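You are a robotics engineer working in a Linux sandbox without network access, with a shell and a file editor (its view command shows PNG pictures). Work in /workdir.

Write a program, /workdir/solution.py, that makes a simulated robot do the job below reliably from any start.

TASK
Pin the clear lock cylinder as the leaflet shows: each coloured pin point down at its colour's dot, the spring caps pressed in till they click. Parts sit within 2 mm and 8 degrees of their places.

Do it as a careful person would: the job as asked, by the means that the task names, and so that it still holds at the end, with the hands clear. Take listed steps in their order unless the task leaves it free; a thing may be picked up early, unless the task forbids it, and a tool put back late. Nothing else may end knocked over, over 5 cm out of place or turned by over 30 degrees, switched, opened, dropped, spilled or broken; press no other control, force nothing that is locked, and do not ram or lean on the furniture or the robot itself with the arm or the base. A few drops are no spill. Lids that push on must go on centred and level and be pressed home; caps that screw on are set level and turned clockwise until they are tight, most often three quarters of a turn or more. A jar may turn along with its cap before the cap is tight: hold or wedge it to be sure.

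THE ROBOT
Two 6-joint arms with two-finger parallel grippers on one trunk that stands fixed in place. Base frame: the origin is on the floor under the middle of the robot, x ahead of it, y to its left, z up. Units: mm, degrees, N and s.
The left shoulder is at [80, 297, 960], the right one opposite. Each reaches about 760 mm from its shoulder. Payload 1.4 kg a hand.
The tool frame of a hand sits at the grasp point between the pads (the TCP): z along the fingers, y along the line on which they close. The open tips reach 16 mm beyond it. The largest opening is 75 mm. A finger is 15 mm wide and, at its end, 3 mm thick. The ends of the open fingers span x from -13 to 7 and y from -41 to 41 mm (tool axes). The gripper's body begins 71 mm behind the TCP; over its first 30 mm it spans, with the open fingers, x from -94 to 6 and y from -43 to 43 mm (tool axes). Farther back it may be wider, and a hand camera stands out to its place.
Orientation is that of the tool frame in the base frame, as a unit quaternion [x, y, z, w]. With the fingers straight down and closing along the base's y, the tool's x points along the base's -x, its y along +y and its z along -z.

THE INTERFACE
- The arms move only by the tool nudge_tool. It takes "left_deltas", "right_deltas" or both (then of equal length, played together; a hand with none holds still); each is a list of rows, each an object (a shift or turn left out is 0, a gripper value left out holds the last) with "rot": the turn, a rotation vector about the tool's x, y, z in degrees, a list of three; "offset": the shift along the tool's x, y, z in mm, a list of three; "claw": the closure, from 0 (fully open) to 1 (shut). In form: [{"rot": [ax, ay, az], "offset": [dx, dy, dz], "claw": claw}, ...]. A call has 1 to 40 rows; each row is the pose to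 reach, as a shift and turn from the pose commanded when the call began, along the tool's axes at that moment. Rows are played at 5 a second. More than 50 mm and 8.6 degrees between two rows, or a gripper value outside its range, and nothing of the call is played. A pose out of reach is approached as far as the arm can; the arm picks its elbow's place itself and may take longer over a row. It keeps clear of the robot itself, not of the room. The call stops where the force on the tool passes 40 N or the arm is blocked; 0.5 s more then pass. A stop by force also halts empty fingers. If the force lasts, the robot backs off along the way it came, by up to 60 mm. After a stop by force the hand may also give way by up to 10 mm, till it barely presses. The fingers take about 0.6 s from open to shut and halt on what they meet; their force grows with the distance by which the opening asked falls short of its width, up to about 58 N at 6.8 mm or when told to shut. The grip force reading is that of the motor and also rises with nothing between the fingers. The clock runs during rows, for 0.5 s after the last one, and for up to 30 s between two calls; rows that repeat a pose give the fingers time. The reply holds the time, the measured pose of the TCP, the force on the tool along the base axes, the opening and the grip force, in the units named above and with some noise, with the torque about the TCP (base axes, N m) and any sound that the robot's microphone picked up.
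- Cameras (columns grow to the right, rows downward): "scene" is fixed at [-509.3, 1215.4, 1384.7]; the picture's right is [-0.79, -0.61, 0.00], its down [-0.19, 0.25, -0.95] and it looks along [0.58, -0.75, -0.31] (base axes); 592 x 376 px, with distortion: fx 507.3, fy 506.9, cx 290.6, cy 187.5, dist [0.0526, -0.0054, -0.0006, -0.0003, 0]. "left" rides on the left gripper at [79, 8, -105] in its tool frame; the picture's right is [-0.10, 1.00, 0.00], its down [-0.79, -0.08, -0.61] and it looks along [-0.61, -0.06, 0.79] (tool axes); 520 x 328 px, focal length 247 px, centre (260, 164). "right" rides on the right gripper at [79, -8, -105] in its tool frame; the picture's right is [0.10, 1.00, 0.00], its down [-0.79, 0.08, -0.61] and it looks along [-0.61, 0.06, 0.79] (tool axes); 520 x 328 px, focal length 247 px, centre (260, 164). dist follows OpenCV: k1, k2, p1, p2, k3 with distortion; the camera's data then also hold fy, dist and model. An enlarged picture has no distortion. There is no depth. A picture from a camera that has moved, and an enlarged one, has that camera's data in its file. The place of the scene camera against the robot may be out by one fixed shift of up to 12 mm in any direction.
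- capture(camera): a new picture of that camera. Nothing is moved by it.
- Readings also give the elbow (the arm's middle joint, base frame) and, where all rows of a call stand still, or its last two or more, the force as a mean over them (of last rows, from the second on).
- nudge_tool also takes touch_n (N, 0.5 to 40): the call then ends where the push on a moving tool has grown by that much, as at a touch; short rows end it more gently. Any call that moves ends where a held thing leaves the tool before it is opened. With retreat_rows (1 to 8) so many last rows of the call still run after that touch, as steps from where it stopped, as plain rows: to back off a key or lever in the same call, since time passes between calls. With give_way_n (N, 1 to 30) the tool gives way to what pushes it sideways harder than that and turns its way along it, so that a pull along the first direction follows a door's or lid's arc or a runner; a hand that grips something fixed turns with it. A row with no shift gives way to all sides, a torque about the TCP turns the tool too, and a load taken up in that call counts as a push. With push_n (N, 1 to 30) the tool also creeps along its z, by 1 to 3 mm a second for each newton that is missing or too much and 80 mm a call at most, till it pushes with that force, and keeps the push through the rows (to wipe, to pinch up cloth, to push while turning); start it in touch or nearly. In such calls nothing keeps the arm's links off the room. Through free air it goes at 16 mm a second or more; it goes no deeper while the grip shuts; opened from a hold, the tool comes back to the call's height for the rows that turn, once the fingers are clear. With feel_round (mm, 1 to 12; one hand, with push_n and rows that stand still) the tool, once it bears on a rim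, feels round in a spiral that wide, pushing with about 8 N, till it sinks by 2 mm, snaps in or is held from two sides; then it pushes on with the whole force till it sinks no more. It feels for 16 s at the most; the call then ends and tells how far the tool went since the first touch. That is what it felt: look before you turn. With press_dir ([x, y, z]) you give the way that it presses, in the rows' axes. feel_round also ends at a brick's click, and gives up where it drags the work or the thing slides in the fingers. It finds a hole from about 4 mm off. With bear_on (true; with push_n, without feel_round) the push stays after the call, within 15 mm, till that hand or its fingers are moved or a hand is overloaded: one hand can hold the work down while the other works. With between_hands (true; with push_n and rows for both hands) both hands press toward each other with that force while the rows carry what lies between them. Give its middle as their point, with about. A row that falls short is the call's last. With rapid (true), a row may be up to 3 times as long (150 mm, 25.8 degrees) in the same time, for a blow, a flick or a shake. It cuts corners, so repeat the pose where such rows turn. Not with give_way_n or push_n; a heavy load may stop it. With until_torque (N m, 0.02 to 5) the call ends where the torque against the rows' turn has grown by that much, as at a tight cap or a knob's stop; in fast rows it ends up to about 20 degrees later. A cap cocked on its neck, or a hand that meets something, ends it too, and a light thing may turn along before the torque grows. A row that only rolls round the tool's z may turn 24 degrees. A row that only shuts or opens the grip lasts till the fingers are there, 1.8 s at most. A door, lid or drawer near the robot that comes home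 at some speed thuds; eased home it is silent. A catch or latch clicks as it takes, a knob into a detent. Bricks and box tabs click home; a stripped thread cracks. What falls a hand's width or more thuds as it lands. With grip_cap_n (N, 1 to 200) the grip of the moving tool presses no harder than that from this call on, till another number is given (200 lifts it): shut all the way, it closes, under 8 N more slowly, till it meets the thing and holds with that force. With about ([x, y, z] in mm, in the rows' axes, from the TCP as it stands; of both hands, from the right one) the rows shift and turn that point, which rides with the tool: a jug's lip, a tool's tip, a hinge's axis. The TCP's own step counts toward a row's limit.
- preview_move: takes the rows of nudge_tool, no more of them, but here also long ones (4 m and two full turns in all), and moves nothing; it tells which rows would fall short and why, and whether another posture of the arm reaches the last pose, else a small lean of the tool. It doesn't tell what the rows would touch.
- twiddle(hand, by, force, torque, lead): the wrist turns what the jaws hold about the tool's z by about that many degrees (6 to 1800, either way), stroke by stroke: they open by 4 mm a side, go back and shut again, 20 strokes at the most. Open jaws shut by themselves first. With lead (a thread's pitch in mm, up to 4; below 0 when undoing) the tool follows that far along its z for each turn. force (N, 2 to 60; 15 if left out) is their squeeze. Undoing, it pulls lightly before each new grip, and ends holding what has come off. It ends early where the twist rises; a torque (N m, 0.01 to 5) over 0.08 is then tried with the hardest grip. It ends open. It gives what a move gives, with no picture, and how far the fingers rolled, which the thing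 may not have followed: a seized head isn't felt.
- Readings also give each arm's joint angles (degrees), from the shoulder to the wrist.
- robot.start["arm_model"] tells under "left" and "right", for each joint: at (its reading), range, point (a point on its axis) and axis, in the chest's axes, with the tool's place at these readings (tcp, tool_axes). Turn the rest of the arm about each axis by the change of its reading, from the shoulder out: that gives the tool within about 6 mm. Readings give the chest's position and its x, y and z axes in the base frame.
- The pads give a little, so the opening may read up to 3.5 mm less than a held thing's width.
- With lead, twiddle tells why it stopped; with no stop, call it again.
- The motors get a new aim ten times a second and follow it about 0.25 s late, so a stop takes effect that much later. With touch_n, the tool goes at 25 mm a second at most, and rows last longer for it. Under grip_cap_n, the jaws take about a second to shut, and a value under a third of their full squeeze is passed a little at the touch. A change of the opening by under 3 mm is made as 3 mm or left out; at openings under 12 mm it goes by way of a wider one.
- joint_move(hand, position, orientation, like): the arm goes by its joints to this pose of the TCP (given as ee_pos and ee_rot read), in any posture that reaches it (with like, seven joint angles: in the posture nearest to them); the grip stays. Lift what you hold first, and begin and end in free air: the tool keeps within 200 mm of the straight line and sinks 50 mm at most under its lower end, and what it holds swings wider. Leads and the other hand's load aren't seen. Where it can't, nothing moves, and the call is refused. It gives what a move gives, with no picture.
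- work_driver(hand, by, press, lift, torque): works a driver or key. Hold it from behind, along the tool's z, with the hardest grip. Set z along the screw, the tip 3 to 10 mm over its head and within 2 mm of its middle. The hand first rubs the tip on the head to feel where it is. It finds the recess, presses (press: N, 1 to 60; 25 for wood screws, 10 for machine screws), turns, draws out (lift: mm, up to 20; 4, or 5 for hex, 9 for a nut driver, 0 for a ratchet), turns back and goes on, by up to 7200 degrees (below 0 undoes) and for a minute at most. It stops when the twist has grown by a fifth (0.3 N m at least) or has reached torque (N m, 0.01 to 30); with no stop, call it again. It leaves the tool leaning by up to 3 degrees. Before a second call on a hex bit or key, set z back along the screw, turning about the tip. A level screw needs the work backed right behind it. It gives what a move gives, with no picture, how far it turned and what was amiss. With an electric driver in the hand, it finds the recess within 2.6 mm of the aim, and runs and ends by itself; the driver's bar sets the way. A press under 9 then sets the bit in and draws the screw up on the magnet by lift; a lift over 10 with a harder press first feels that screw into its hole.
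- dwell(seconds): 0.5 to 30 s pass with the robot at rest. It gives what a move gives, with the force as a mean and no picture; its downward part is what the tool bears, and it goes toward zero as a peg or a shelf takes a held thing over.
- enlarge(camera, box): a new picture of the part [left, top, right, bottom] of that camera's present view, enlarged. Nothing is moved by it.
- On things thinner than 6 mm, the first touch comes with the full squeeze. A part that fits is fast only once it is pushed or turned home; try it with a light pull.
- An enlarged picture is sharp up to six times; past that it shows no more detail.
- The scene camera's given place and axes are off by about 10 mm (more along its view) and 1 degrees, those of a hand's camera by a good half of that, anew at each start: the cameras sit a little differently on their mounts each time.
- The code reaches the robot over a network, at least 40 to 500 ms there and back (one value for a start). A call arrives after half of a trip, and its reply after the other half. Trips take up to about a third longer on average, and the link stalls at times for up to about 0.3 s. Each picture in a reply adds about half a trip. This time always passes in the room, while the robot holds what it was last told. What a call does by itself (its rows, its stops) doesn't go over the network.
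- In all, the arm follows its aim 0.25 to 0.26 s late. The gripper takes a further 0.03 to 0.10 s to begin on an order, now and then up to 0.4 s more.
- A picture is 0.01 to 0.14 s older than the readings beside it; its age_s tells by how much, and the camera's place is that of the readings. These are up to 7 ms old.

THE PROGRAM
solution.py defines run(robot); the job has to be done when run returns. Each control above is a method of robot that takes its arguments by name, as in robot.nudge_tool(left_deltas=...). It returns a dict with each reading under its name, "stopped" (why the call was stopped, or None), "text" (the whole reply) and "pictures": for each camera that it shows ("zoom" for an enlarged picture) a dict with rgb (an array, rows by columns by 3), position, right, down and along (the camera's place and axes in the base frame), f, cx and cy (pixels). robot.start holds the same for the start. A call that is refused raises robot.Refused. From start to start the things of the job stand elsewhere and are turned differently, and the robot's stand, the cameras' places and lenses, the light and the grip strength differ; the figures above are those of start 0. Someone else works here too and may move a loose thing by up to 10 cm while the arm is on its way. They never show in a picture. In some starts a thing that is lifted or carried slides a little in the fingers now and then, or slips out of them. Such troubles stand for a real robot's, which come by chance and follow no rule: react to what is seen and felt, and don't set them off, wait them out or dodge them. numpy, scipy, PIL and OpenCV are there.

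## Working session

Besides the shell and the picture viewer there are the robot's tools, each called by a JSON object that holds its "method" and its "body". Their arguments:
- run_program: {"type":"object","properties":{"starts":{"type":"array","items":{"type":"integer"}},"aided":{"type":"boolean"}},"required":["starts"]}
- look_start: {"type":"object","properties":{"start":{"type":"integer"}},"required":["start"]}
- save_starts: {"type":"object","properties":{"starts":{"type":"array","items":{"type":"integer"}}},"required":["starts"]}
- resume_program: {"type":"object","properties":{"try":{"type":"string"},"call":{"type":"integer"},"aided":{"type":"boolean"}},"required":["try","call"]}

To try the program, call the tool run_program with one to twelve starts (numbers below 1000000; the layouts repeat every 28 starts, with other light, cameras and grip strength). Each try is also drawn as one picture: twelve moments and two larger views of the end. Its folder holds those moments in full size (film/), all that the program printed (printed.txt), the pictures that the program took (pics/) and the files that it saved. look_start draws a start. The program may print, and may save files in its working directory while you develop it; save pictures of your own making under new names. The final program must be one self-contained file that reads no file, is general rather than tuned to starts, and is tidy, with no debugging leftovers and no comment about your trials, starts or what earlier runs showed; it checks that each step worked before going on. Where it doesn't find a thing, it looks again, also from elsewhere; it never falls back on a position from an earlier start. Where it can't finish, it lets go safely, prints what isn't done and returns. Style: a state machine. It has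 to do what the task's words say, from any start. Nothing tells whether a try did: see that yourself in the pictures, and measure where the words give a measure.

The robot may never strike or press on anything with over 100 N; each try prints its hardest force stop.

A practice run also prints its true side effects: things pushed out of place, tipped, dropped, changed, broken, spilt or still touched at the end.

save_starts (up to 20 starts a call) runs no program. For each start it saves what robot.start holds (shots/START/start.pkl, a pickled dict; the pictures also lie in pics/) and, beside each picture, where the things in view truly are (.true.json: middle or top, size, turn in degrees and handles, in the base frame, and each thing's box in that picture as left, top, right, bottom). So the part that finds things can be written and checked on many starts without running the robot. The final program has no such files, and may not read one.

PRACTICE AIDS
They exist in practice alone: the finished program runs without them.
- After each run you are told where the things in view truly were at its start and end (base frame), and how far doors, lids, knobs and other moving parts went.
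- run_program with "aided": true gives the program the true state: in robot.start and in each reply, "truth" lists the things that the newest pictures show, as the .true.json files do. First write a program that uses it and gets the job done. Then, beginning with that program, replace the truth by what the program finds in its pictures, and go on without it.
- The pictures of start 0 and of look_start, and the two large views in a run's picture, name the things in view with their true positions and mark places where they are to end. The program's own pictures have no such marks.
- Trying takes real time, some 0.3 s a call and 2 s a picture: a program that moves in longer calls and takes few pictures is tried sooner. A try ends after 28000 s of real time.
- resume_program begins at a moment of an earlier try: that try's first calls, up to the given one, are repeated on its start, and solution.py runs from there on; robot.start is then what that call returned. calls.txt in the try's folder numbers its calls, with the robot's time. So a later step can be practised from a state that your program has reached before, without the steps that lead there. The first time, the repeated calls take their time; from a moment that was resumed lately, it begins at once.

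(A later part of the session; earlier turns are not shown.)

```bash
cd /workdir; cat src/h_job.py
```

```text
# ---------------------------------------------------------------- the job

KIT = collections.Counter(core=1, key=1, driver=6, cap=6, **dict.fromkeys(PIN_LENGTH, 1))
BENCH_MIDDLE = np.array([-50, 100, 0])
MOST_SETBACKS = 30


class Job:
    """The state machine. Each state is a method that returns the next one."""

    def __init__(self, robot):
        self.robot = robot
        self.arms = [Arm(robot, 'left'), Arm(robot, 'right')]
        self.arms[0].other, self.arms[1].other = self.arms[::-1]
        self.rng = np.random.default_rng(1)
        self.loose = []                             # parts whose places are known, not yet fitted
        self.seated = {}                            # core and key, once they are in
        self.stacks = [[] for _ in CHAMBERS]        # what each chamber holds
        self.clicked = set()                        # chambers whose caps are home
        self.dots = None                            # each chamber's colour
        self.last_seen = None                       # where a part went missing
        self.ghosts = []                            # parts that were not where they seemed to be
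        self.pending = None                         # the state that a setback must not skip
        self.arm = self.part = self.plan = self.site = self.goal = self.gap = None
        self.layer = self.tries = self.setbacks = 0

    # ---- getting about

    def parts(self):
        return self.loose + [part.moved(Lock.frame) for part in sum(self.stacks, [*self.seated.values()])]

    def rods(self, but=None):
        return (rods_of(part for part in self.parts() if part is not but)
                + body_rods(*[arm.root[:3, 3] for arm in self.arms]))

    def go(self, arm, q, gap=None):
        """Takes an arm to other joint readings by a free way, the other arm resting at home."""
        if joint_room(q) < -2:
            raise Trouble(f'the {arm.name} hand cannot reach')
        if q is not arm.home:
            self.park(arm.other)
        self.arm = arm
        if gap is not None and gap < arm.gap - 3:
            arm.grip(gap)
        rods = self.rods() + [(ball[:3], EZ, ball[3], ball[3] + 10) for ball in arm.other.balls()]
        balls = np.vstack([hand_balls(width) for width in {arm.gap, arm.gap if gap is None else gap}])
        if arm.held:
            balls = np.vstack([balls, carried(arm.held.frame, arm.held.balls())])

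        def room(path):
            return clearance(np.array([np.vstack([carried(arm.tool(at), balls), link_balls(arm.root, at)])
                                       for at in path]), rods)

        if not arm.travel(*arm.route(q, room), gap=gap):
            raise Trouble(f'the {arm.name} arm was stopped on its way')

    def park(self, arm):
        if np.abs(arm.q - arm.home).max() > 5:
            self.go(arm, arm.home)

    def peer(self, point, sight, distance):
        """Brings the camera that suits best to look at a point along a direction."""
        def fault(eyes):
            return 100 * norm(unit(point - eyes) - unit(sight))

        places = [(arm, viewpoint(arm, point, distance, fault, self.rods())) for arm in self.arms]
        arm, q = min(places, key=lambda place: fault(apply(place[0].tool(place[1]), place[0].lens[:3, 3]))
                     + 20 * (place[0] is not self.arm))
        self.go(arm, q)
        return arm

    def watch(self, arm, *sights):
        """Close-ups, each given as (point, span), with the hand's place corrected by them."""
        views = arm.at_rest(lambda: [arm.snap(), *itertools.starmap(arm.close_up, sights)])
        arm.locate(views, self.rods() + (arm.load().rods() if arm.held else []))
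        return views[1:]

    # ---- finding the kit and the hands' true places

    def find_kit(self, arm):
        ahead = -25 * arm.side
        if arm.other.in_kit is not None:
            ahead = heading(apply(arm.other.shoulder @ inv(arm.other.root), (-90, 40, 0)) - arm.shoulder[:3, 3])
        for posture, sweep in itertools.product(((22, 88, 76), (5, 100, 72), (30, 70, 70)), (0, -15, 15)):
            arm.travel(np.array([ahead + sweep * arm.side, *posture, 0, 0]))
            view = arm.snap()
            view.camera = shifted(arm.shoulder @ forward(arm.q) @ arm.mount, -BENCH_HEIGHT * EZ)
            camera = find_kit(view)
            if camera is not None:
                arm.in_kit = shifted(arm.shoulder, camera[:3, 3] - view.eye - BENCH_HEIGHT * EZ)
                x, information, *_ = fit_camera([view], camera, np.diag([1, 1, 1, .2, .2, .2])**2)
                arm.learn(camera @ twist(x), information)
                return
        raise Trouble(f'the {arm.name} camera does not find the kit')

    def calibrate(self, arm):
        """Looks at the kit from ever more different postures, then at the fingers."""
        rng, matched = np.random.default_rng(0), 0
        for _ in range(20000):
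            target = rng.uniform((-120, 100 * arm.side, MAT_Z), (0, 160 + 100 * arm.side, MAT_Z))
            axes = attitude(rng.uniform(-100, 100), rng.uniform(-25, 25), rng.normal() * 12)
            sight, lens = axes @ (-.45, 0, .89), axes @ arm.mount[:3, 3]
            distance = (rng.uniform(180, 215) + lens[2] - MAT_Z) / sight[2]
            q = arm.solve(pose(axes, target + sight * distance - lens))
            if joint_room(q) > 2 and q[2] < 135 and abs(q[4]) < 40 and np.abs(q - arm.q).max() < 25 + 20 * matched:
                arm.travel(q)
                matched += arm.locate([arm.at_rest(arm.snap)])
                if matched >= 7:
                    arm.learn_fingers()
                    if arm.knows_fingers:
                        return
        raise Trouble(f'the {arm.name} hand cannot be calibrated')

    def wake(self):
        for arm in self.arms:
            arm.anchor()
            arm.travel(arm.home, gap=0)
        for arm in self.arms:
            if not arm.knows_fingers:
                self.find_kit(arm)
                self.calibrate(arm)
                arm.travel(arm.home, gap=0)
        return self.survey

    # ---- finding the parts

    def overlook(self, count, middle, spread):
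        """Views down on the bench, most of them round a place."""
        spots = bench_spots(30)
        weights = 1 / (1 + (norm(spots[:, :2] - middle[:2]) / spread)**4)
        views = []
        for arm, q in vantages(self.arms, spots, weights, count, self.rng):
            self.go(arm, q, gap=0)
            views.append(arm.at_rest(arm.panorama))
            arm.locate(views[-1:], self.rods())
        return views

    def missing(self):
        return KIT - collections.Counter(part.kind for part in self.parts())

    def survey(self):
        """Looks for the missing parts: first where one was last seen, then all over the bench."""
        rounds, views = [(11, BENCH_MIDDLE, 400, .2)], []
        if self.last_seen is not None:
            rounds[:0] = [(3, self.last_seen, 80, .33), (3, self.last_seen, 160, .3)]
        self.last_seen = None
        for count, middle, spread, least in rounds:
            if not self.missing():
                break
            views += self.overlook(count, middle, spread)
            candidates = [(score - .08 * sum(overlap(part, ghost) for ghost in self.ghosts), part)
                          for score, part in Search(views).candidates(self.missing(), middle, 1.7 * spread)]
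            self.loose += [refit(part, views, 1)[0]
                           for part in select(candidates, self.missing(), self.parts(), least)]
        return self.rescue if self.dots else self.read_dots

    def read_dots(self):
        middle, views = Lock.to_kit([DOT_X, np.mean(CHAMBERS), DOT_Z]), []
        for sight in ((1, 0, -.8), (1, .6, -1.5), (1, -.6, -.5)):
            views += self.watch(self.peer(middle, sight, 230), (middle, 90))
            order, margin = dot_colours(views)
            if margin > .25:
                self.dots = order
                return self.rescue
        raise Trouble('the dots cannot be read')

    # ---- taking a part

    def kind_for(self, chamber):
        return (self.dots[chamber], 'driver', 'cap')[self.layer]

    def due(self):
        """The kinds and sites of which one is to be done next, by the leaflet's order."""
        for kind in ('core', 'key'):
            if kind not in self.seated:
                return [(kind, bore_site(kind))]
        self.layer = min(*map(len, self.stacks), 2)
        return [(self.kind_for(k), hole_site(k))
                for k, stack in enumerate(self.stacks) if len(stack) == self.layer]

    def rescue(self):
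        """Plans to stand a cap in the rack that leans on the board's edge and could roll off the bench."""
        holes = [hole for hole in range(len(CHAMBERS), len(CHAMBERS + RACK))
                 if all(norm(part.middle - mouth_of(hole)) > 15 for part in self.loose)]
        for part in self.loose if self.setbacks < 4 and not self.seated else []:
            if part.kind == 'cap' and .2 < abs(part.axis[2]) < .98:
                source = site_of(part)
                plans = [best_plan(self.arms, 'cap', source, hole_site(hole), self.rods(part), EASY + 8)
                         for hole in holes]
                if any(plans):
                    self.part, self.plan = part, min(filter(None, plans), key=lambda plan: plan.cost)
                    return self.approach
        return self.choose

    def choose(self):
        """Settles on a part and a plan for it: straight to its site, or by way of a better place."""
        due, options = self.due(), []
        self.pending, self.tries = None, 0
        if not due or self.setbacks >= MOST_SETBACKS:
            return self.finish
        for part in sorted(self.loose, key=lambda part: (part.axis[2] > .9) == (part.kind == 'cap')):
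            sites = sorted((site for kind, site in due if kind == part.kind),
                           key=lambda site: abs(site.frames[0, 1, 3] - part.middle[1]))
            source = site_of(part)
            for site in sites[:1] + sites[1:][-1:]:
                plan = best_plan(self.arms, part.kind, source, site, self.rods(part), HOPELESS)
                options.append((plan.cost if plan else HOPELESS, plan, part, source, site))
                if options[-1][0] < EASY:
                    self.part, self.plan = part, plan
                    return self.approach
        for cost, plan, part, source, site in sorted(options, key=lambda option: option[0]):
            if cost > EASY + 8:
                plan = relay_plan(self.arms, part.kind, source, site, self.rods(part),
                                  cost - 2 if plan else 2 * cost, self.rng) or plan
            if plan:
                self.part, self.plan = part, plan
                return self.approach
        if 'key' in self.seated:
            self.pending = self.inspect
        raise Trouble(f'no {due[0][0]} is found within reach')

    def approach(self):
        """Brings the open fingers over the part and makes sure of how it lies."""
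        arm, part, pick = self.plan.arm, self.part, self.plan.pick
        self.go(arm, arm.solve(backed(pick.tool, site_of(part).approach[2])), pick.gap)
        found = confirm(part, self.watch(arm, *sights_of(part)), self.rods(part))
        if found is None:
            self.loose.remove(part)
            self.ghosts.append(part)
            self.last_seen = part.middle
            raise Trouble(f'the {part.kind} is not where it was seen')
        change = found.frame @ inv(part.frame)
        if part.small:
            change = pose(swing(part.axis, found.axis), found.middle) @ pose(at=-part.middle)
        much = norm(found.middle - part.middle) > 4 or norm(turn_of(change)) > 10
        part.frame, self.goal = found.frame, change @ pick.tool
        if much:
            raise Trouble(f'the {part.kind} lies otherwise than was thought')
        return self.grasp

    def grasp(self):
        arm, part, grip = self.arm, self.part, self.plan.grip
        around = opened(self.goal, (self.plan.pick.gap - grip.width) * part.small)
        above = backed(around, .8 * site_of(part).approach[2])
        if norm(arm.miss(above, 9 * EZ)[:2]) > 2.5:
            arm.glide(above, 6)
            arm.trim(above, 9 * EZ, (2, 2, 4), 3, 2)
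        if not arm.glide(around, 6) or arm.miss(around, 9 * EZ)[2] < -5:
            raise Trouble(f'the fingers cannot get down to the {part.kind}')
        arm.trim(around, 9 * EZ, (1, 1, 1), 2)
        if around[2, 3] > self.goal[2, 3] + .7:
            arm.glide(self.goal)
        held = Part(part.kind, inv(arm.tool()) @ self.goal @ inv(grip.frame))
        arm.grip(0)
        if not max(grip.width - 7, 2) < arm.gap < grip.width + 2:
            arm.grip(self.plan.pick.gap)
            raise Trouble(f'the fingers missed the {part.kind}')
        self.loose.remove(part)
        arm.held, self.site = squared(held), self.plan.site
        arm.glide(shifted(self.goal, site_of(part).approach), 6)
        return self.carry

    def gauge(self):
        """Finds how the held part sits in the fingers, and by how much that has changed."""
        arm, before = self.arm, self.arm.held
        if self.site.name == 'hole':
            self.watch(arm, (mouth_of(self.site.hole), 70))
        else:
            self.watch(arm)
        views = [arm.close_up(*sight) for sight in sights_of(arm.load())]
        found = fit_in_hand(before, arm.tool(), views)
        if found is None and self.site.name != 'mat':
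            raise Trouble(f'the {before.kind} is not seen in the fingers')
        arm.held = found or before
        return angle(arm.held.axis, before.axis) + norm(arm.held.middle - before.middle)

    def carry(self):
        """Takes the held part to where its way into the site begins."""
        arm, site = self.arm, self.site
        for _ in range(3):
            stand = site.stand(arm, self.plan.grip._replace(frame=inv(arm.held.frame)), self.rods())
            if stand.tool is None:
                raise Trouble(f'the {arm.held.kind} cannot be put in place as it is held')
            self.goal, self.gap = stand.tool @ arm.held.frame, stand.gap
            self.go(arm, arm.solve(shifted(stand.tool, site.approach)))
            if self.gauge() < 8:
                break
        return dict(bore=self.slide_in, hole=self.drop_in, mat=self.lay_down)[site.name]

    # ---- letting it go where it belongs

    def let_go(self, clear):
        """Opens the fingers and takes the hand to a pose clear of the part."""
        self.arm.held = None
        self.arm.grip(self.gap)
        self.arm.glide(clear, 6)

    def fitted(self, check):
        """Notes that a part has gone in, and which state is to make sure of it."""
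        self.pending, self.ghosts = check, []
        for arm in self.arms:
            arm.shunned, arm.sounds = [], ''

    def lay_down(self):
        arm = self.arm
        tool = self.goal @ inv(arm.held.frame)
        arm.glide(shifted(tool, 3 * EZ), 6)
        arm.trim(shifted(tool, 2 * EZ), arm.held.middle, (3, 3, 1.5), 1.5, 3)
        arm.glide(shifted(tool, -.5 * EZ), 1)
        self.loose.insert(0, Part(arm.held.kind, self.goal))
        self.let_go(backed(arm.tool(), self.site.approach[2]))
        return self.choose

    def slide_in(self):
        """Feels the core into the housing, or the key into the core, and slides it along."""
        arm, kind = self.arm, self.arm.held.kind
        way, last = TRAVEL[kind], (inv(seat_of(kind)) @ self.goal)[2, 3]
        inward = Lock.frame[:3, 1]

        def short():
            return apply(inv(seat_of(kind)), arm.load().tip)[2]

        def tool(back):
            return seat_of(kind, back) @ inv(arm.held.frame)

        def feel(rest, push, sideways):
            toward = unit(arm.miss(tool(short()), nose)[:3])
            arm.lean(rest, nose, sweeping(push * inward, sideways * toward))

        for _ in range(5):
            nose = apply(arm.held.frame, NOSE[kind])
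            if short() > way + 20:
                arm.glide(tool(way + 12), 5)
            arm.trim(tool(way + 4), nose, (.7, 1.5, .8), .8, 4)
            arm.glide(tool(way - 2), 3)
            rest = arm.aim
            for sideways in (1.2, 1.6, 2, 2.4):
                if short() > way - 4:
                    feel(rest, 1.2, sideways)
            stalls, step = 3 * (short() > way - 3), 8
            while stalls < 3 and short() > last + 4:
                before = short()
                arm.glide(tool(max(before - step, last)), 5, push=arm.give(arm.q, nose, 1.5 * inward))
                if short() > before - 3:
                    feel(arm.aim, 1 + stalls, 2)
                stalls, step = (stalls + 1, 8) if short() > before - 3 else (0, min(step + 6, 20))
            if short() < max(last + 8, 35):
                break
            arm.glide(tool(way + 12), 5)
            self.gauge()
        else:
            raise Trouble(f'the {kind} does not go in')
        arm.glide(arm.tool(), 5)
        self.seated[kind] = arm.load().moved(inv(Lock.frame))
        self.fitted(self.check_seat)
        self.let_go(arm.tool() @ pose(at=-55 * EZ))
        return self.push_home

    def push_home(self):
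        """Pushes with the shut fingers on the end of the core, or of the key once that is in."""
        kind, part = list(self.seated.items())[-1]
        inward, short = Lock.frame[:3, 1], max(SEATED[kind][1] - part.tip[1], 0)
        arm, tool, pad = best_touch([self.arm, self.arm.other], apply(seat_of(kind), BUTT[kind]),
                                    -(short + 18) * inward, rods_of(self.loose))
        self.go(arm, arm.solve(shifted(tool, -(short + 18) * inward)), gap=0)
        arm.glide(shifted(tool, -2 * inward), 4, push=arm.give(arm.q, pad, inward))
        arm.lean(arm.aim, pad, (1 + .2 * min(self.tries, 3)) * np.r_[0:6, 5, 5, 3, 0][:, None] * inward)
        arm.glide(shifted(arm.tool(), -15 * inward), 5)
        self.seated = {kind: Part(kind, pose(ALONG_BORE, SEATED[kind])) for kind in self.seated}
        self.tries += 1
        return self.check_seat

    def check_seat(self):
        """Looks how far core and key are in."""
        def fit(guess, shift):
            return guess.fit(views, np.diag([.3, .5, 2 * shift, .1, .1, 3])**2)

        kind, last = list(self.seated.items())[-1]
        front = Lock.to_kit([LOCK_X, LOCK_FRONT - 20 + last.tip[1] - SEATED[kind][1], BORE_Z])
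        views = self.watch(self.peer(front, (1, .8, -1), 190), (front, 100))
        for part in self.seated.values():
            short = SEATED[part.kind][1] - part.tip[1]
            guesses = [Part(part.kind, seat_of(part.kind, short + more)) for more in (0, *range(-8, 72, 8))]
            found, share = best_fit(guesses[0], fit, guesses[1:], .6)
            if share > .35:
                part.frame = inv(Lock.frame) @ found.frame
        if share <= .35:
            self.last_seen, self.pending = Lock.to_kit(self.seated.pop(kind).middle), None
            raise Trouble(f'the {kind} is not seen in the lock')
        if all(abs(part.tip[1] - SEATED[part.kind][1]) < .9 + .3 * self.tries for part in self.seated.values()):
            return self.choose
        if self.tries > 3:
            self.pending = self.push_home
            raise Trouble(f'the {kind} does not go home')
        return self.push_home

    def drop_in(self):
        """Feels a pin or cap into the mouth of its hole, and lets it go there."""
        arm, hole = self.arm, self.site.hole
        out = unit((mouth_of(hole) - arm.root[:3, 3]) * (1, 1, 0))

        def height():
            return (arm.load().tip - mouth_of(hole))[2]

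        def astray():
            return norm((arm.load().tip - mouth_of(hole))[:2]) > 7

        def tool(above):
            return pose(self.goal[:3, :3], mouth_of(hole) + above * EZ + offset * out) @ inv(arm.held.frame)

        for offset in (-1, -2.5, .5, -1, -4, 2):
            arm.glide(tool(4), 4)
            arm.trim(tool(3), arm.held.tip, (.8, .8, 2), 1.5, 3)
            arm.glide(tool(-3), 2)
            for k in range(2):
                if height() > -5 and not astray():
                    share = np.linspace(0, 1, 13)[:, None]
                    round_about = (5 * np.cos(2 * np.pi * share) * out
                                   + 2.5 * np.sin(2 * np.pi * share) * np.cross(EZ, out))
                    arm.lean(arm.solve(tool(-1)), arm.held.tip, (k + .3 + share) / 3.3 * round_about - 3.5 * EZ)
            if height() < -3.6 and not astray():
                arm.glide(tool(-sink_of(inv(arm.held.frame))), 3)
                if height() < -4:
                    break
            arm.glide(shifted(arm.tool(), (3 - min(height(), 0)) * EZ), 4)
            arm.glide(tool(10), 4)
            if self.gauge() > 8:
                return self.carry
        else:
            raise Trouble(f'the {arm.held.kind} does not go into its hole')
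        if hole >= len(CHAMBERS):
            self.loose.append(Part('cap', pose(at=mouth_of(hole) - CAP_SHANK * EZ)))
            self.let_go(backed(arm.tool(), 25))
            return self.rescue
        self.stacks[hole].append(in_chamber(arm.held.kind, hole))
        self.fitted(self.inspect)
        self.let_go(backed(arm.tool(), 25))
        if self.unpressed():
            return self.press
        return self.inspect if len(set(map(len, self.stacks))) == 1 else self.choose

    def unpressed(self):
        return [k for k, stack in enumerate(self.stacks) if len(stack) == 3 and k not in self.clicked]

    def press(self):
        """Presses a cap with the shut fingertips, ever harder, till it clicks."""
        chamber = self.unpressed()[0]
        cap = self.stacks[chamber][-1]
        top = Lock.to_kit(cap.tip + (cap.length + 1) * EZ)
        arm, tool, pad = best_touch([self.arm, self.arm.other], top, -EZ, rods_of(self.loose))
        self.go(arm, arm.solve(shifted(tool, 15 * EZ)), gap=0)
        self.watch(arm, (top, 60))
        arm.glide(shifted(tool, 4 * EZ), 4)
        arm.trim(shifted(tool, 3 * EZ), pad, (1, 1, 2), 2)
        arm.glide(shifted(tool, -EZ), 2)
        for force in range(8, 33, 4):
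            centring = np.clip(.7 * arm.miss(tool, pad)[:3] * (1, 1, 0), -3, 3)
            growing = np.arange(force - 3 if force > 8 else 1, force + 1)[:, None]
            pressed = arm.lean(arm.solve(tool), pad, centring - growing * EZ)
            if not pressed or 'snap' in arm.sounds or norm(arm.miss(tool, pad)[:3] * (1, 1, .8)) > 6:
                break
        arm.lean(arm.q, pad, -np.linspace(force * pressed, 0, 6)[:, None] * EZ)
        arm.glide(shifted(tool, 20 * EZ))
        self.tries += 1
        if 'snap' not in arm.sounds:
            raise Trouble('a cap did not click')
        self.clicked.add(chamber)
        self.fitted(self.inspect)
        return self.inspect if len(set(map(len, self.stacks))) == 1 else self.choose

    def inspect(self):
        """Looks through the housing's side which chambers hold their part of the layer in work."""
        parts = [in_chamber(self.kind_for(k), k) for k in range(len(CHAMBERS))]
        middle, seen = Lock.to_kit(LOCK_MIDDLE + (95, 105, 125)[self.layer] * EZ), set(self.clicked)
        for sight in ((1, 0, -.6), (1, .4, -.5), (1, -.4, -.7)):
            views = self.watch(self.peer(middle, sight, 220), (middle + 27 * EY, 70), (middle - 27 * EY, 70))
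            seen |= {k for k, part in enumerate(parts) if seen_in_lock(part, views)}
            if seen >= {k for k, stack in enumerate(self.stacks) if len(stack) > self.layer}:
                break
        for k, stack in enumerate(self.stacks):
            stack[self.layer:] = [parts[k]] * (k in seen)
        return self.press if self.unpressed() and self.tries < 3 else self.survey

    # ---- when something goes wrong, and the end

    def recover(self):
        """Gets the hand clear, and what it holds laid down, and goes on from what is known."""
        arm, tired = self.arm, self.setbacks >= MOST_SETBACKS
        if arm is None:
            return self.finish if tired else self.wake
        arm.shunned.append(arm.tool())
        if arm.held:
            if arm.held.kind != 'key' or tired:
                self.site = refuge(arm.held.kind, self.rods(), self.rng)
            return self.carry
        if arm.lost:
            part, arm.lost = arm.lost, None
            self.last_seen = part.middle
            if self.seated and self.site.name == 'hole' and norm(part.tip - mouth_of(self.site.hole)) < 30:
                self.pending = self.inspect
            if self.site.name == 'bore' and norm(part.tip - seat_of(part.kind)[:3, 3]) < TRAVEL[part.kind] - 10:
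                self.seated[part.kind], self.pending = part.moved(inv(Lock.frame)), self.check_seat
        arm.travel(*arm.risen(arm.q, 40))
        return self.finish if tired else self.pending or self.survey

    def finish(self):
        for arm in self.arms:
            if self.arm is None:
                arm.travel(arm.home)
            else:
                self.park(arm)

    def report(self):
        left = [f'the {kind} is not in' for kind in ('core', 'key') if kind not in self.seated]
        for k, stack in enumerate(self.stacks):
            if k not in self.clicked:
                lacks = ('its key pin', 'its driver pin', 'its spring cap', 'the click of its cap')[len(stack)]
                left.append(f'chamber {k + 1} lacks {lacks}')
        print('Not done: ' + '; '.join(left) if left else 'The cylinder is pinned.')

    def run(self, state):
        while state:
            try:
                state = state()
            except (Trouble, self.robot.Refused) as trouble:
                print('Setback:', trouble)
                self.setbacks += 1
                state = self.recover if self.setbacks < MOST_SETBACKS + 5 else None
        self.report()
```

```bash
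cd /workdir; cat src/a_base.py src/c_room.py
```

```text
"""Pins the clear teaching lock cylinder: core, key, key pins, driver pins, spring caps.

All places are in the kit's frame: the origin lies on the bench under the middle of the
board, x points away from the robot, y to its left, z up (mm, degrees). Each hand finds
itself in that frame by fitting the kit's fixed edges to its camera's pictures.
"""
import collections
import copy
import functools
import itertools

import cv2
import numpy as np
from scipy.linalg import block_diag
from scipy.spatial.transform import Rotation

# ---------------------------------------------------------------- the kit

MAT_Z = 11
BOARD = (-160, 140, -300, 340)
BENCH_FRONT, BENCH_HEIGHT = -210, 740
HOLDERS = [(x, y) for x in (-118, -60, 25, 83) for y in (185, 240, 295)]
HOLDER_Z = 19
RACK = [(-122, 118 - 42 * k) for k in range(6)]
RACK_Z = 38
LOCK_X, LOCK_FRONT, LOCK_BACK, LOCK_TOP = -5, -24.1, 104.1, 130.1
LOCK_MIDDLE = np.array([LOCK_X, 40, 0])
BORE_Z, BORE_R = 59, 25.1
CHAMBERS = [85 - 18 * k for k in range(6)]
DOT_X, DOT_Z = -47, 23.1
CRADLE_X, KEY_X = -105, 82
PIN_LENGTH = dict(red=19, yellow=22, green=25, orange=28, blue=31, purple=34)


def block(x, y, half_x, half_y, top, foot=0):
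    return (x - half_x, y - half_y, foot, x + half_x, y + half_y, top)


HOLDER_BLOCKS = [block(x, y, 12, 12, HOLDER_Z) for x, y in HOLDERS]
RACK_BLOCK = block(-122, 13, 12, 117, RACK_Z)
POSTS = ([block(CRADLE_X + s * 28.7, y, 3.1, 5, 39) for s in (-1, 1) for y in (-242, -145)]
         + [block(KEY_X + s * 6.3, y, 3, 4, 40) for s in (-1, 1) for y in (-214, -110)])
PLINTH = block(LOCK_X, 40, 49.8, 79.7, 22.3)
TOWER = block(LOCK_X, 40, 13.1, 64.1, LOCK_TOP)

# ---------------------------------------------------------------- geometry

EX, EY, EZ = np.eye(3)
inv = np.linalg.inv


def norm(v):
    return np.linalg.norm(v, axis=-1)


def unit(v):
    v = np.asarray(v, float)
    return v / np.maximum(norm(v)[..., None], 1e-9)


def turn(vector):
    return cv2.Rodrigues(np.radians(np.asarray(vector, float)))[0]


def turn_of(matrix):
    return np.degrees(Rotation.from_matrix(matrix[:3, :3]).as_rotvec())


def pose(rotation=np.eye(3), at=(0, 0, 0)):
    frame = np.eye(4)
    frame[:3, :3], frame[:3, 3] = rotation, at
    return frame


def twist(six):
    return pose(turn(six[3:]), six[:3])


def shifted(frame, by):
    return pose(at=by) @ frame


def apply(frame, points):
    return np.asarray(points) @ frame[:3, :3].T + frame[:3, 3]


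def swing(a, b):
    """The least rotation that takes direction a to direction b."""
    axis = np.cross(a, b)
    return turn(unit(axis) * np.degrees(np.arctan2(norm(axis), np.dot(a, b))))


def angle(a, b):
    return np.degrees(np.arccos(np.clip(np.dot(unit(a), unit(b)), -1, 1)))


def heading(v):
    return np.degrees(np.arctan2(v[1], v[0]))


def between(a, b, share):
    return pose(turn(share * turn_of(b[:3, :3] @ a[:3, :3].T)) @ a[:3, :3],
                a[:3, 3] + share * (b[:3, 3] - a[:3, 3]))


def attitude(azimuth, tilt=0, lean=0):
    """Tool axes: the camera faces the azimuth, the fingers tilt toward it and lean to its left."""
    return (turn([0, 0, azimuth]) @ turn([lean, 0, 0]) @ np.diag([-1., 1, -1])
            @ turn([0, -tilt, 0]))


def ground(points):
    """The height of board or bench under each point."""
    flat = np.asarray(points)[..., :2]
    return MAT_Z * ((flat > BOARD[::2]) & (flat < BOARD[1::2])).all(-1)


class Lock:
    """The housing stands loose on the mat. Its frame is the kit's, moved as far as it has slid."""

    frame = pose()

    @classmethod
    def slid(cls, x, y, yaw):
        middle = pose(at=LOCK_MIDDLE)
        return cls.frame @ middle @ twist([x, y, 0, 0, 0, yaw]) @ inv(middle)

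    @classmethod
    def to_kit(cls, points):
        return apply(cls.frame, points)

    @classmethod
    def from_kit(cls, points):
        return apply(inv(cls.frame), points)


# ---------------------------------------------------------------- arm kinematics

JOINT_LOW = np.array([-140, -85, 21, -85, -84, -114.])
JOINT_HIGH = np.array([140, 114, 170, 85, 84, 114.])
JOINT_AXIS = (2, 1, 1, 1, 2, 0)
JOINT_ZERO = (0, 0, 90, 0, 0, 0)
LINKS = ((0, 0, 0), (20, 0, 0), (0, 0, 264), (245, 0, 60), (74, 0, 0), (0, 0, 0))
FLANGE = pose(turn([0, 90, 0]), (166.3, 0, -44))
LINK_MASS = np.array([0, 1.47, .98, .47, .4, .7])
LINK_MIDDLE = ((0, 0, 0), (0, 0, 130), (120, 0, 55), (60, 0, 50), (35, 0, 0), (80, 0, 0))


def link_frames(q):
    frame, frames = np.eye(4), []
    for value, axis, zero, link in zip(q, JOINT_AXIS, JOINT_ZERO, LINKS):
        frame = frame @ pose(turn(np.eye(3)[axis] * (value - zero)), link)
        frames.append(frame)
    return np.array(frames)


def forward(q):
    """The tool's pose, seen from the first joint's axis at shoulder height."""
    return link_frames(q)[-1] @ FLANGE


def inverse(tool):
    """Joint angles for one tool pose or a stack of them; NaN where out of reach."""
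    flange = tool @ inv(FLANGE)
    wrist, axes = flange[..., :3, 3], flange[..., :3, :3]
    first = np.arctan2(wrist[..., 1], wrist[..., 0])
    cos, sin = np.cos(first)[..., None], np.sin(first)[..., None]
    out = cos * axes[..., 0, :] + sin * axes[..., 1, :]
    side = cos * axes[..., 1, :] - sin * axes[..., 0, :]
    pitch = np.arctan2(-axes[..., 2, 0], out[..., 0])
    reach = norm(wrist[..., :2]) - LINKS[1][0] - LINKS[4][0] * np.cos(pitch)
    rise = wrist[..., 2] + LINKS[4][0] * np.sin(pitch)
    upper, fore = norm(LINKS[2]), norm(LINKS[3])
    with np.errstate(invalid='ignore'):
        bend = np.arccos((reach**2 + rise**2 - upper**2 - fore**2) / (2 * upper * fore))
    second = np.arctan2(reach, rise) - np.arctan2(fore * np.sin(bend), upper + fore * np.cos(bend))
    third = bend + np.arctan2(LINKS[3][2], LINKS[3][0])
    return np.degrees(np.stack([first, second, third, pitch - second - third + np.pi / 2,
                                np.arcsin(np.clip(side[..., 0], -1, 1)),
                                np.arctan2(-side[..., 2], side[..., 1])], -1))


def joint_room(q):
    """Degrees left to the nearest joint limit; negative where the pose can't be had."""
    return np.nan_to_num(np.minimum(q - JOINT_LOW, JOINT_HIGH - q), nan=-99).min(-1)


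def gravity_torque(q):
    frames = link_frames(q)
    middles = np.einsum('nij,nj->ni', frames[:, :3, :3], LINK_MIDDLE) + frames[:, :3, 3]
    levers = np.einsum('ik,ikj->ij', np.triu(LINK_MASS), middles - frames[:, None, :3, 3])
    return (np.cross(levers, -9.81e-3 * EZ) * frames[np.arange(6), :3, JOINT_AXIS]).sum(1)


def jacobian(q, point=(0, 0, 0)):
    """Shift of a tool point and turn of the tool for one degree of each joint."""
    frames = link_frames(q)
    axes = frames[np.arange(6), :3, JOINT_AXIS]
    levers = apply(frames[-1] @ FLANGE, point) - frames[:, :3, 3]
    return np.vstack([np.radians(np.cross(axes, levers)).T, axes.T])


# ---------------------------------------------------------------- the hand and the room round it

FULL_GAP = 75
FINGER_FACE = 6.3
FINGER_Z = np.array([-60, -50, -40, -13.7, 15.5])
FINGER_THICK = np.array([25, 23, 18.95, 8, 2.55])
FINGER_BACK = np.array([-94, -70, -52, -26, -3.])
FINGER_TIP = FINGER_Z[-1]


def hand_hulls(gap, margin):
    """Convex pieces of the hand, in tool axes."""
    hulls = [np.array(list(itertools.product((-94, 10), (-50, 50), (-58, -100))), float)]
    for side in (-1, 1):
        slices = [[(x, side * y, z + margin * (z == FINGER_TIP))
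                   for x in (back - margin, FINGER_FACE + margin)
                   for y in (gap / 2 - margin, gap / 2 + thick + margin)]
                  for z, thick, back in zip(FINGER_Z, FINGER_THICK, FINGER_BACK)]
        hulls += [np.array(a + b) for a, b in zip(slices, slices[1:])]
    return hulls


def finger_edges(gap):
    """The fingers' outline as their own camera sees it."""
    edges = Edges()
    for side in (-1, 1):
        def at(z, share=1.):
            return FINGER_FACE, side * (gap / 2 + share * np.interp(z, FINGER_Z, FINGER_THICK)), z
        edges.line(at(-40), at(-16), 14, [EX])
        edges.line(at(-12), at(13), 20, [EX])
        edges.line(at(14.5, .2), at(14.5, .7), 6, [EX])
    return edges.rows[:, :3]


@functools.cache
def hand_balls(gap):
    """Balls (x, y, z, radius) that fill the fingers, the gripper's body and the camera."""
    balls = []
    for z in (14.5, 11, 7, 2, -4, -11, -18, -26, -36, -48):
        radius = max(1.5, np.interp(z, FINGER_Z, FINGER_THICK) / 2)
        front, back = FINGER_FACE - radius, np.interp(z, FINGER_Z, FINGER_BACK) + radius
        for x in np.linspace(front, back, 2 + int((front - back) / (3 + radius))):
            balls += [(x, side * (gap / 2 + radius), z, radius) for side in (-1, 1)]
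    balls += [(x, y, -70, 14) for x in (-2, -29, -56, -83) for y in (-44, -15, 15, 44)]
    balls += [(-44, 0, z, 42) for z in (-105, -140, -175)]
    balls += [(x, 0, -118, 14) for x in (10, 35, 60)] + [(87, y, -115, 20) for y in (-6, 6)]
    return np.array(balls)


def link_balls(root, q):
    """Balls that fill an arm's links, from the elbow to the wrist."""
    elbow, fore, _, wrist = (root @ link_frames(q))[2:, :3, 3]
    points = np.vstack([np.linspace(elbow, fore, 6), (fore + wrist) / 2])
    return np.c_[points, np.full(len(points), 48)]


def body_rods(left, right):
    """The robot's beam and the arms' pedestals on it, given the shoulders' places."""
    across = unit(left - right)
    front = (left + right) / 2 + 55 * np.cross(across, EZ)
    return ([(front - down * EZ, across, 455, 35) for down in (125, 160)]
            + [(shoulder - 60 * EZ, EZ, 100, 58) for shoulder in (left, right)])


def carried(frames, balls):
    """Balls given in a frame, or in each of a stack of frames, as the kit sees them."""
    points = balls[:, :3] @ np.swapaxes(frames[..., :3, :3], -1, -2) + frames[..., None, :3, 3]
    return np.concatenate([points, np.broadcast_to(balls[:, 3:], points[..., :1].shape)], -1)


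FIXTURES = [*HOLDER_BLOCKS, RACK_BLOCK, *POSTS, *[block(CRADLE_X, y, 30, 5, 17) for y in (-242, -145)],
            (BOARD[0], BOARD[2], 0, BOARD[1], BOARD[3], MAT_Z)]
HOUSING = [PLINTH, TOWER, block(LOCK_X, 40, 34, 64, 74), block(LOCK_X, 40, 26, 64, 86)]
LEAFLET_FOOT, LEAFLET_FACE = np.array([152, 0, 0]), unit([-.9, 0, .43])


def clearance(balls, rods=(), boxes=FIXTURES, far=30):
    """The least distance of each set of balls from bench, leaflet, lock, boxes and rods.

    A rod is (middle, axis, half length, radius). Distances beyond far are not told apart.
    """
    def around(local, bounds):
        """For each of the bounds that some balls come near: its index, theirs, and their middles."""
        local = np.ascontiguousarray(local.T)
        low, high = (local - radii).min(1) - far, (local + radii).max(1) + far
        for k in np.nonzero(((bounds[:, 0] < high) & (bounds[:, 1] > low)).all(1))[0]:
            near = np.nonzero(local[2] - radii - far < bounds[k, 1, 2])[0]
            yield k, near, local.take(near, 1)

    points, radii = balls[..., :3].reshape(-1, 3), balls[..., 3].ravel()
    room = np.minimum(points[:, 2], (points - LEAFLET_FOOT) @ LEAFLET_FACE)
    for local, group in ((Lock.from_kit(points), HOUSING), (points, boxes)):
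        corners = np.reshape(group, (-1, 2, 3))
        for k, near, some in around(local, corners):
            beyond = some - np.clip(some, *corners[k, :, :, None])
            room[near] = np.minimum(room[near], np.sqrt((beyond**2).sum(0)))
    if len(rods):
        middles, axes, halves, widths = map(np.array, zip(*rods))
        extents = halves[:, None] * np.abs(axes) + widths[:, None]
        for k, near, some in around(points, np.stack([middles - extents, middles + extents], 1)):
            way = some - middles[k, :, None]
            along = np.abs(axes[k] @ way)
            across = np.sqrt(np.maximum((way**2).sum(0) - along**2, 0))
            beyond = np.maximum(along - halves[k], 0)**2 + np.maximum(across - widths[k], 0)**2
            room[near] = np.minimum(room[near], np.sqrt(beyond))
    return np.minimum((room - radii).reshape(balls.shape[:-1]).min(-1), far)
```

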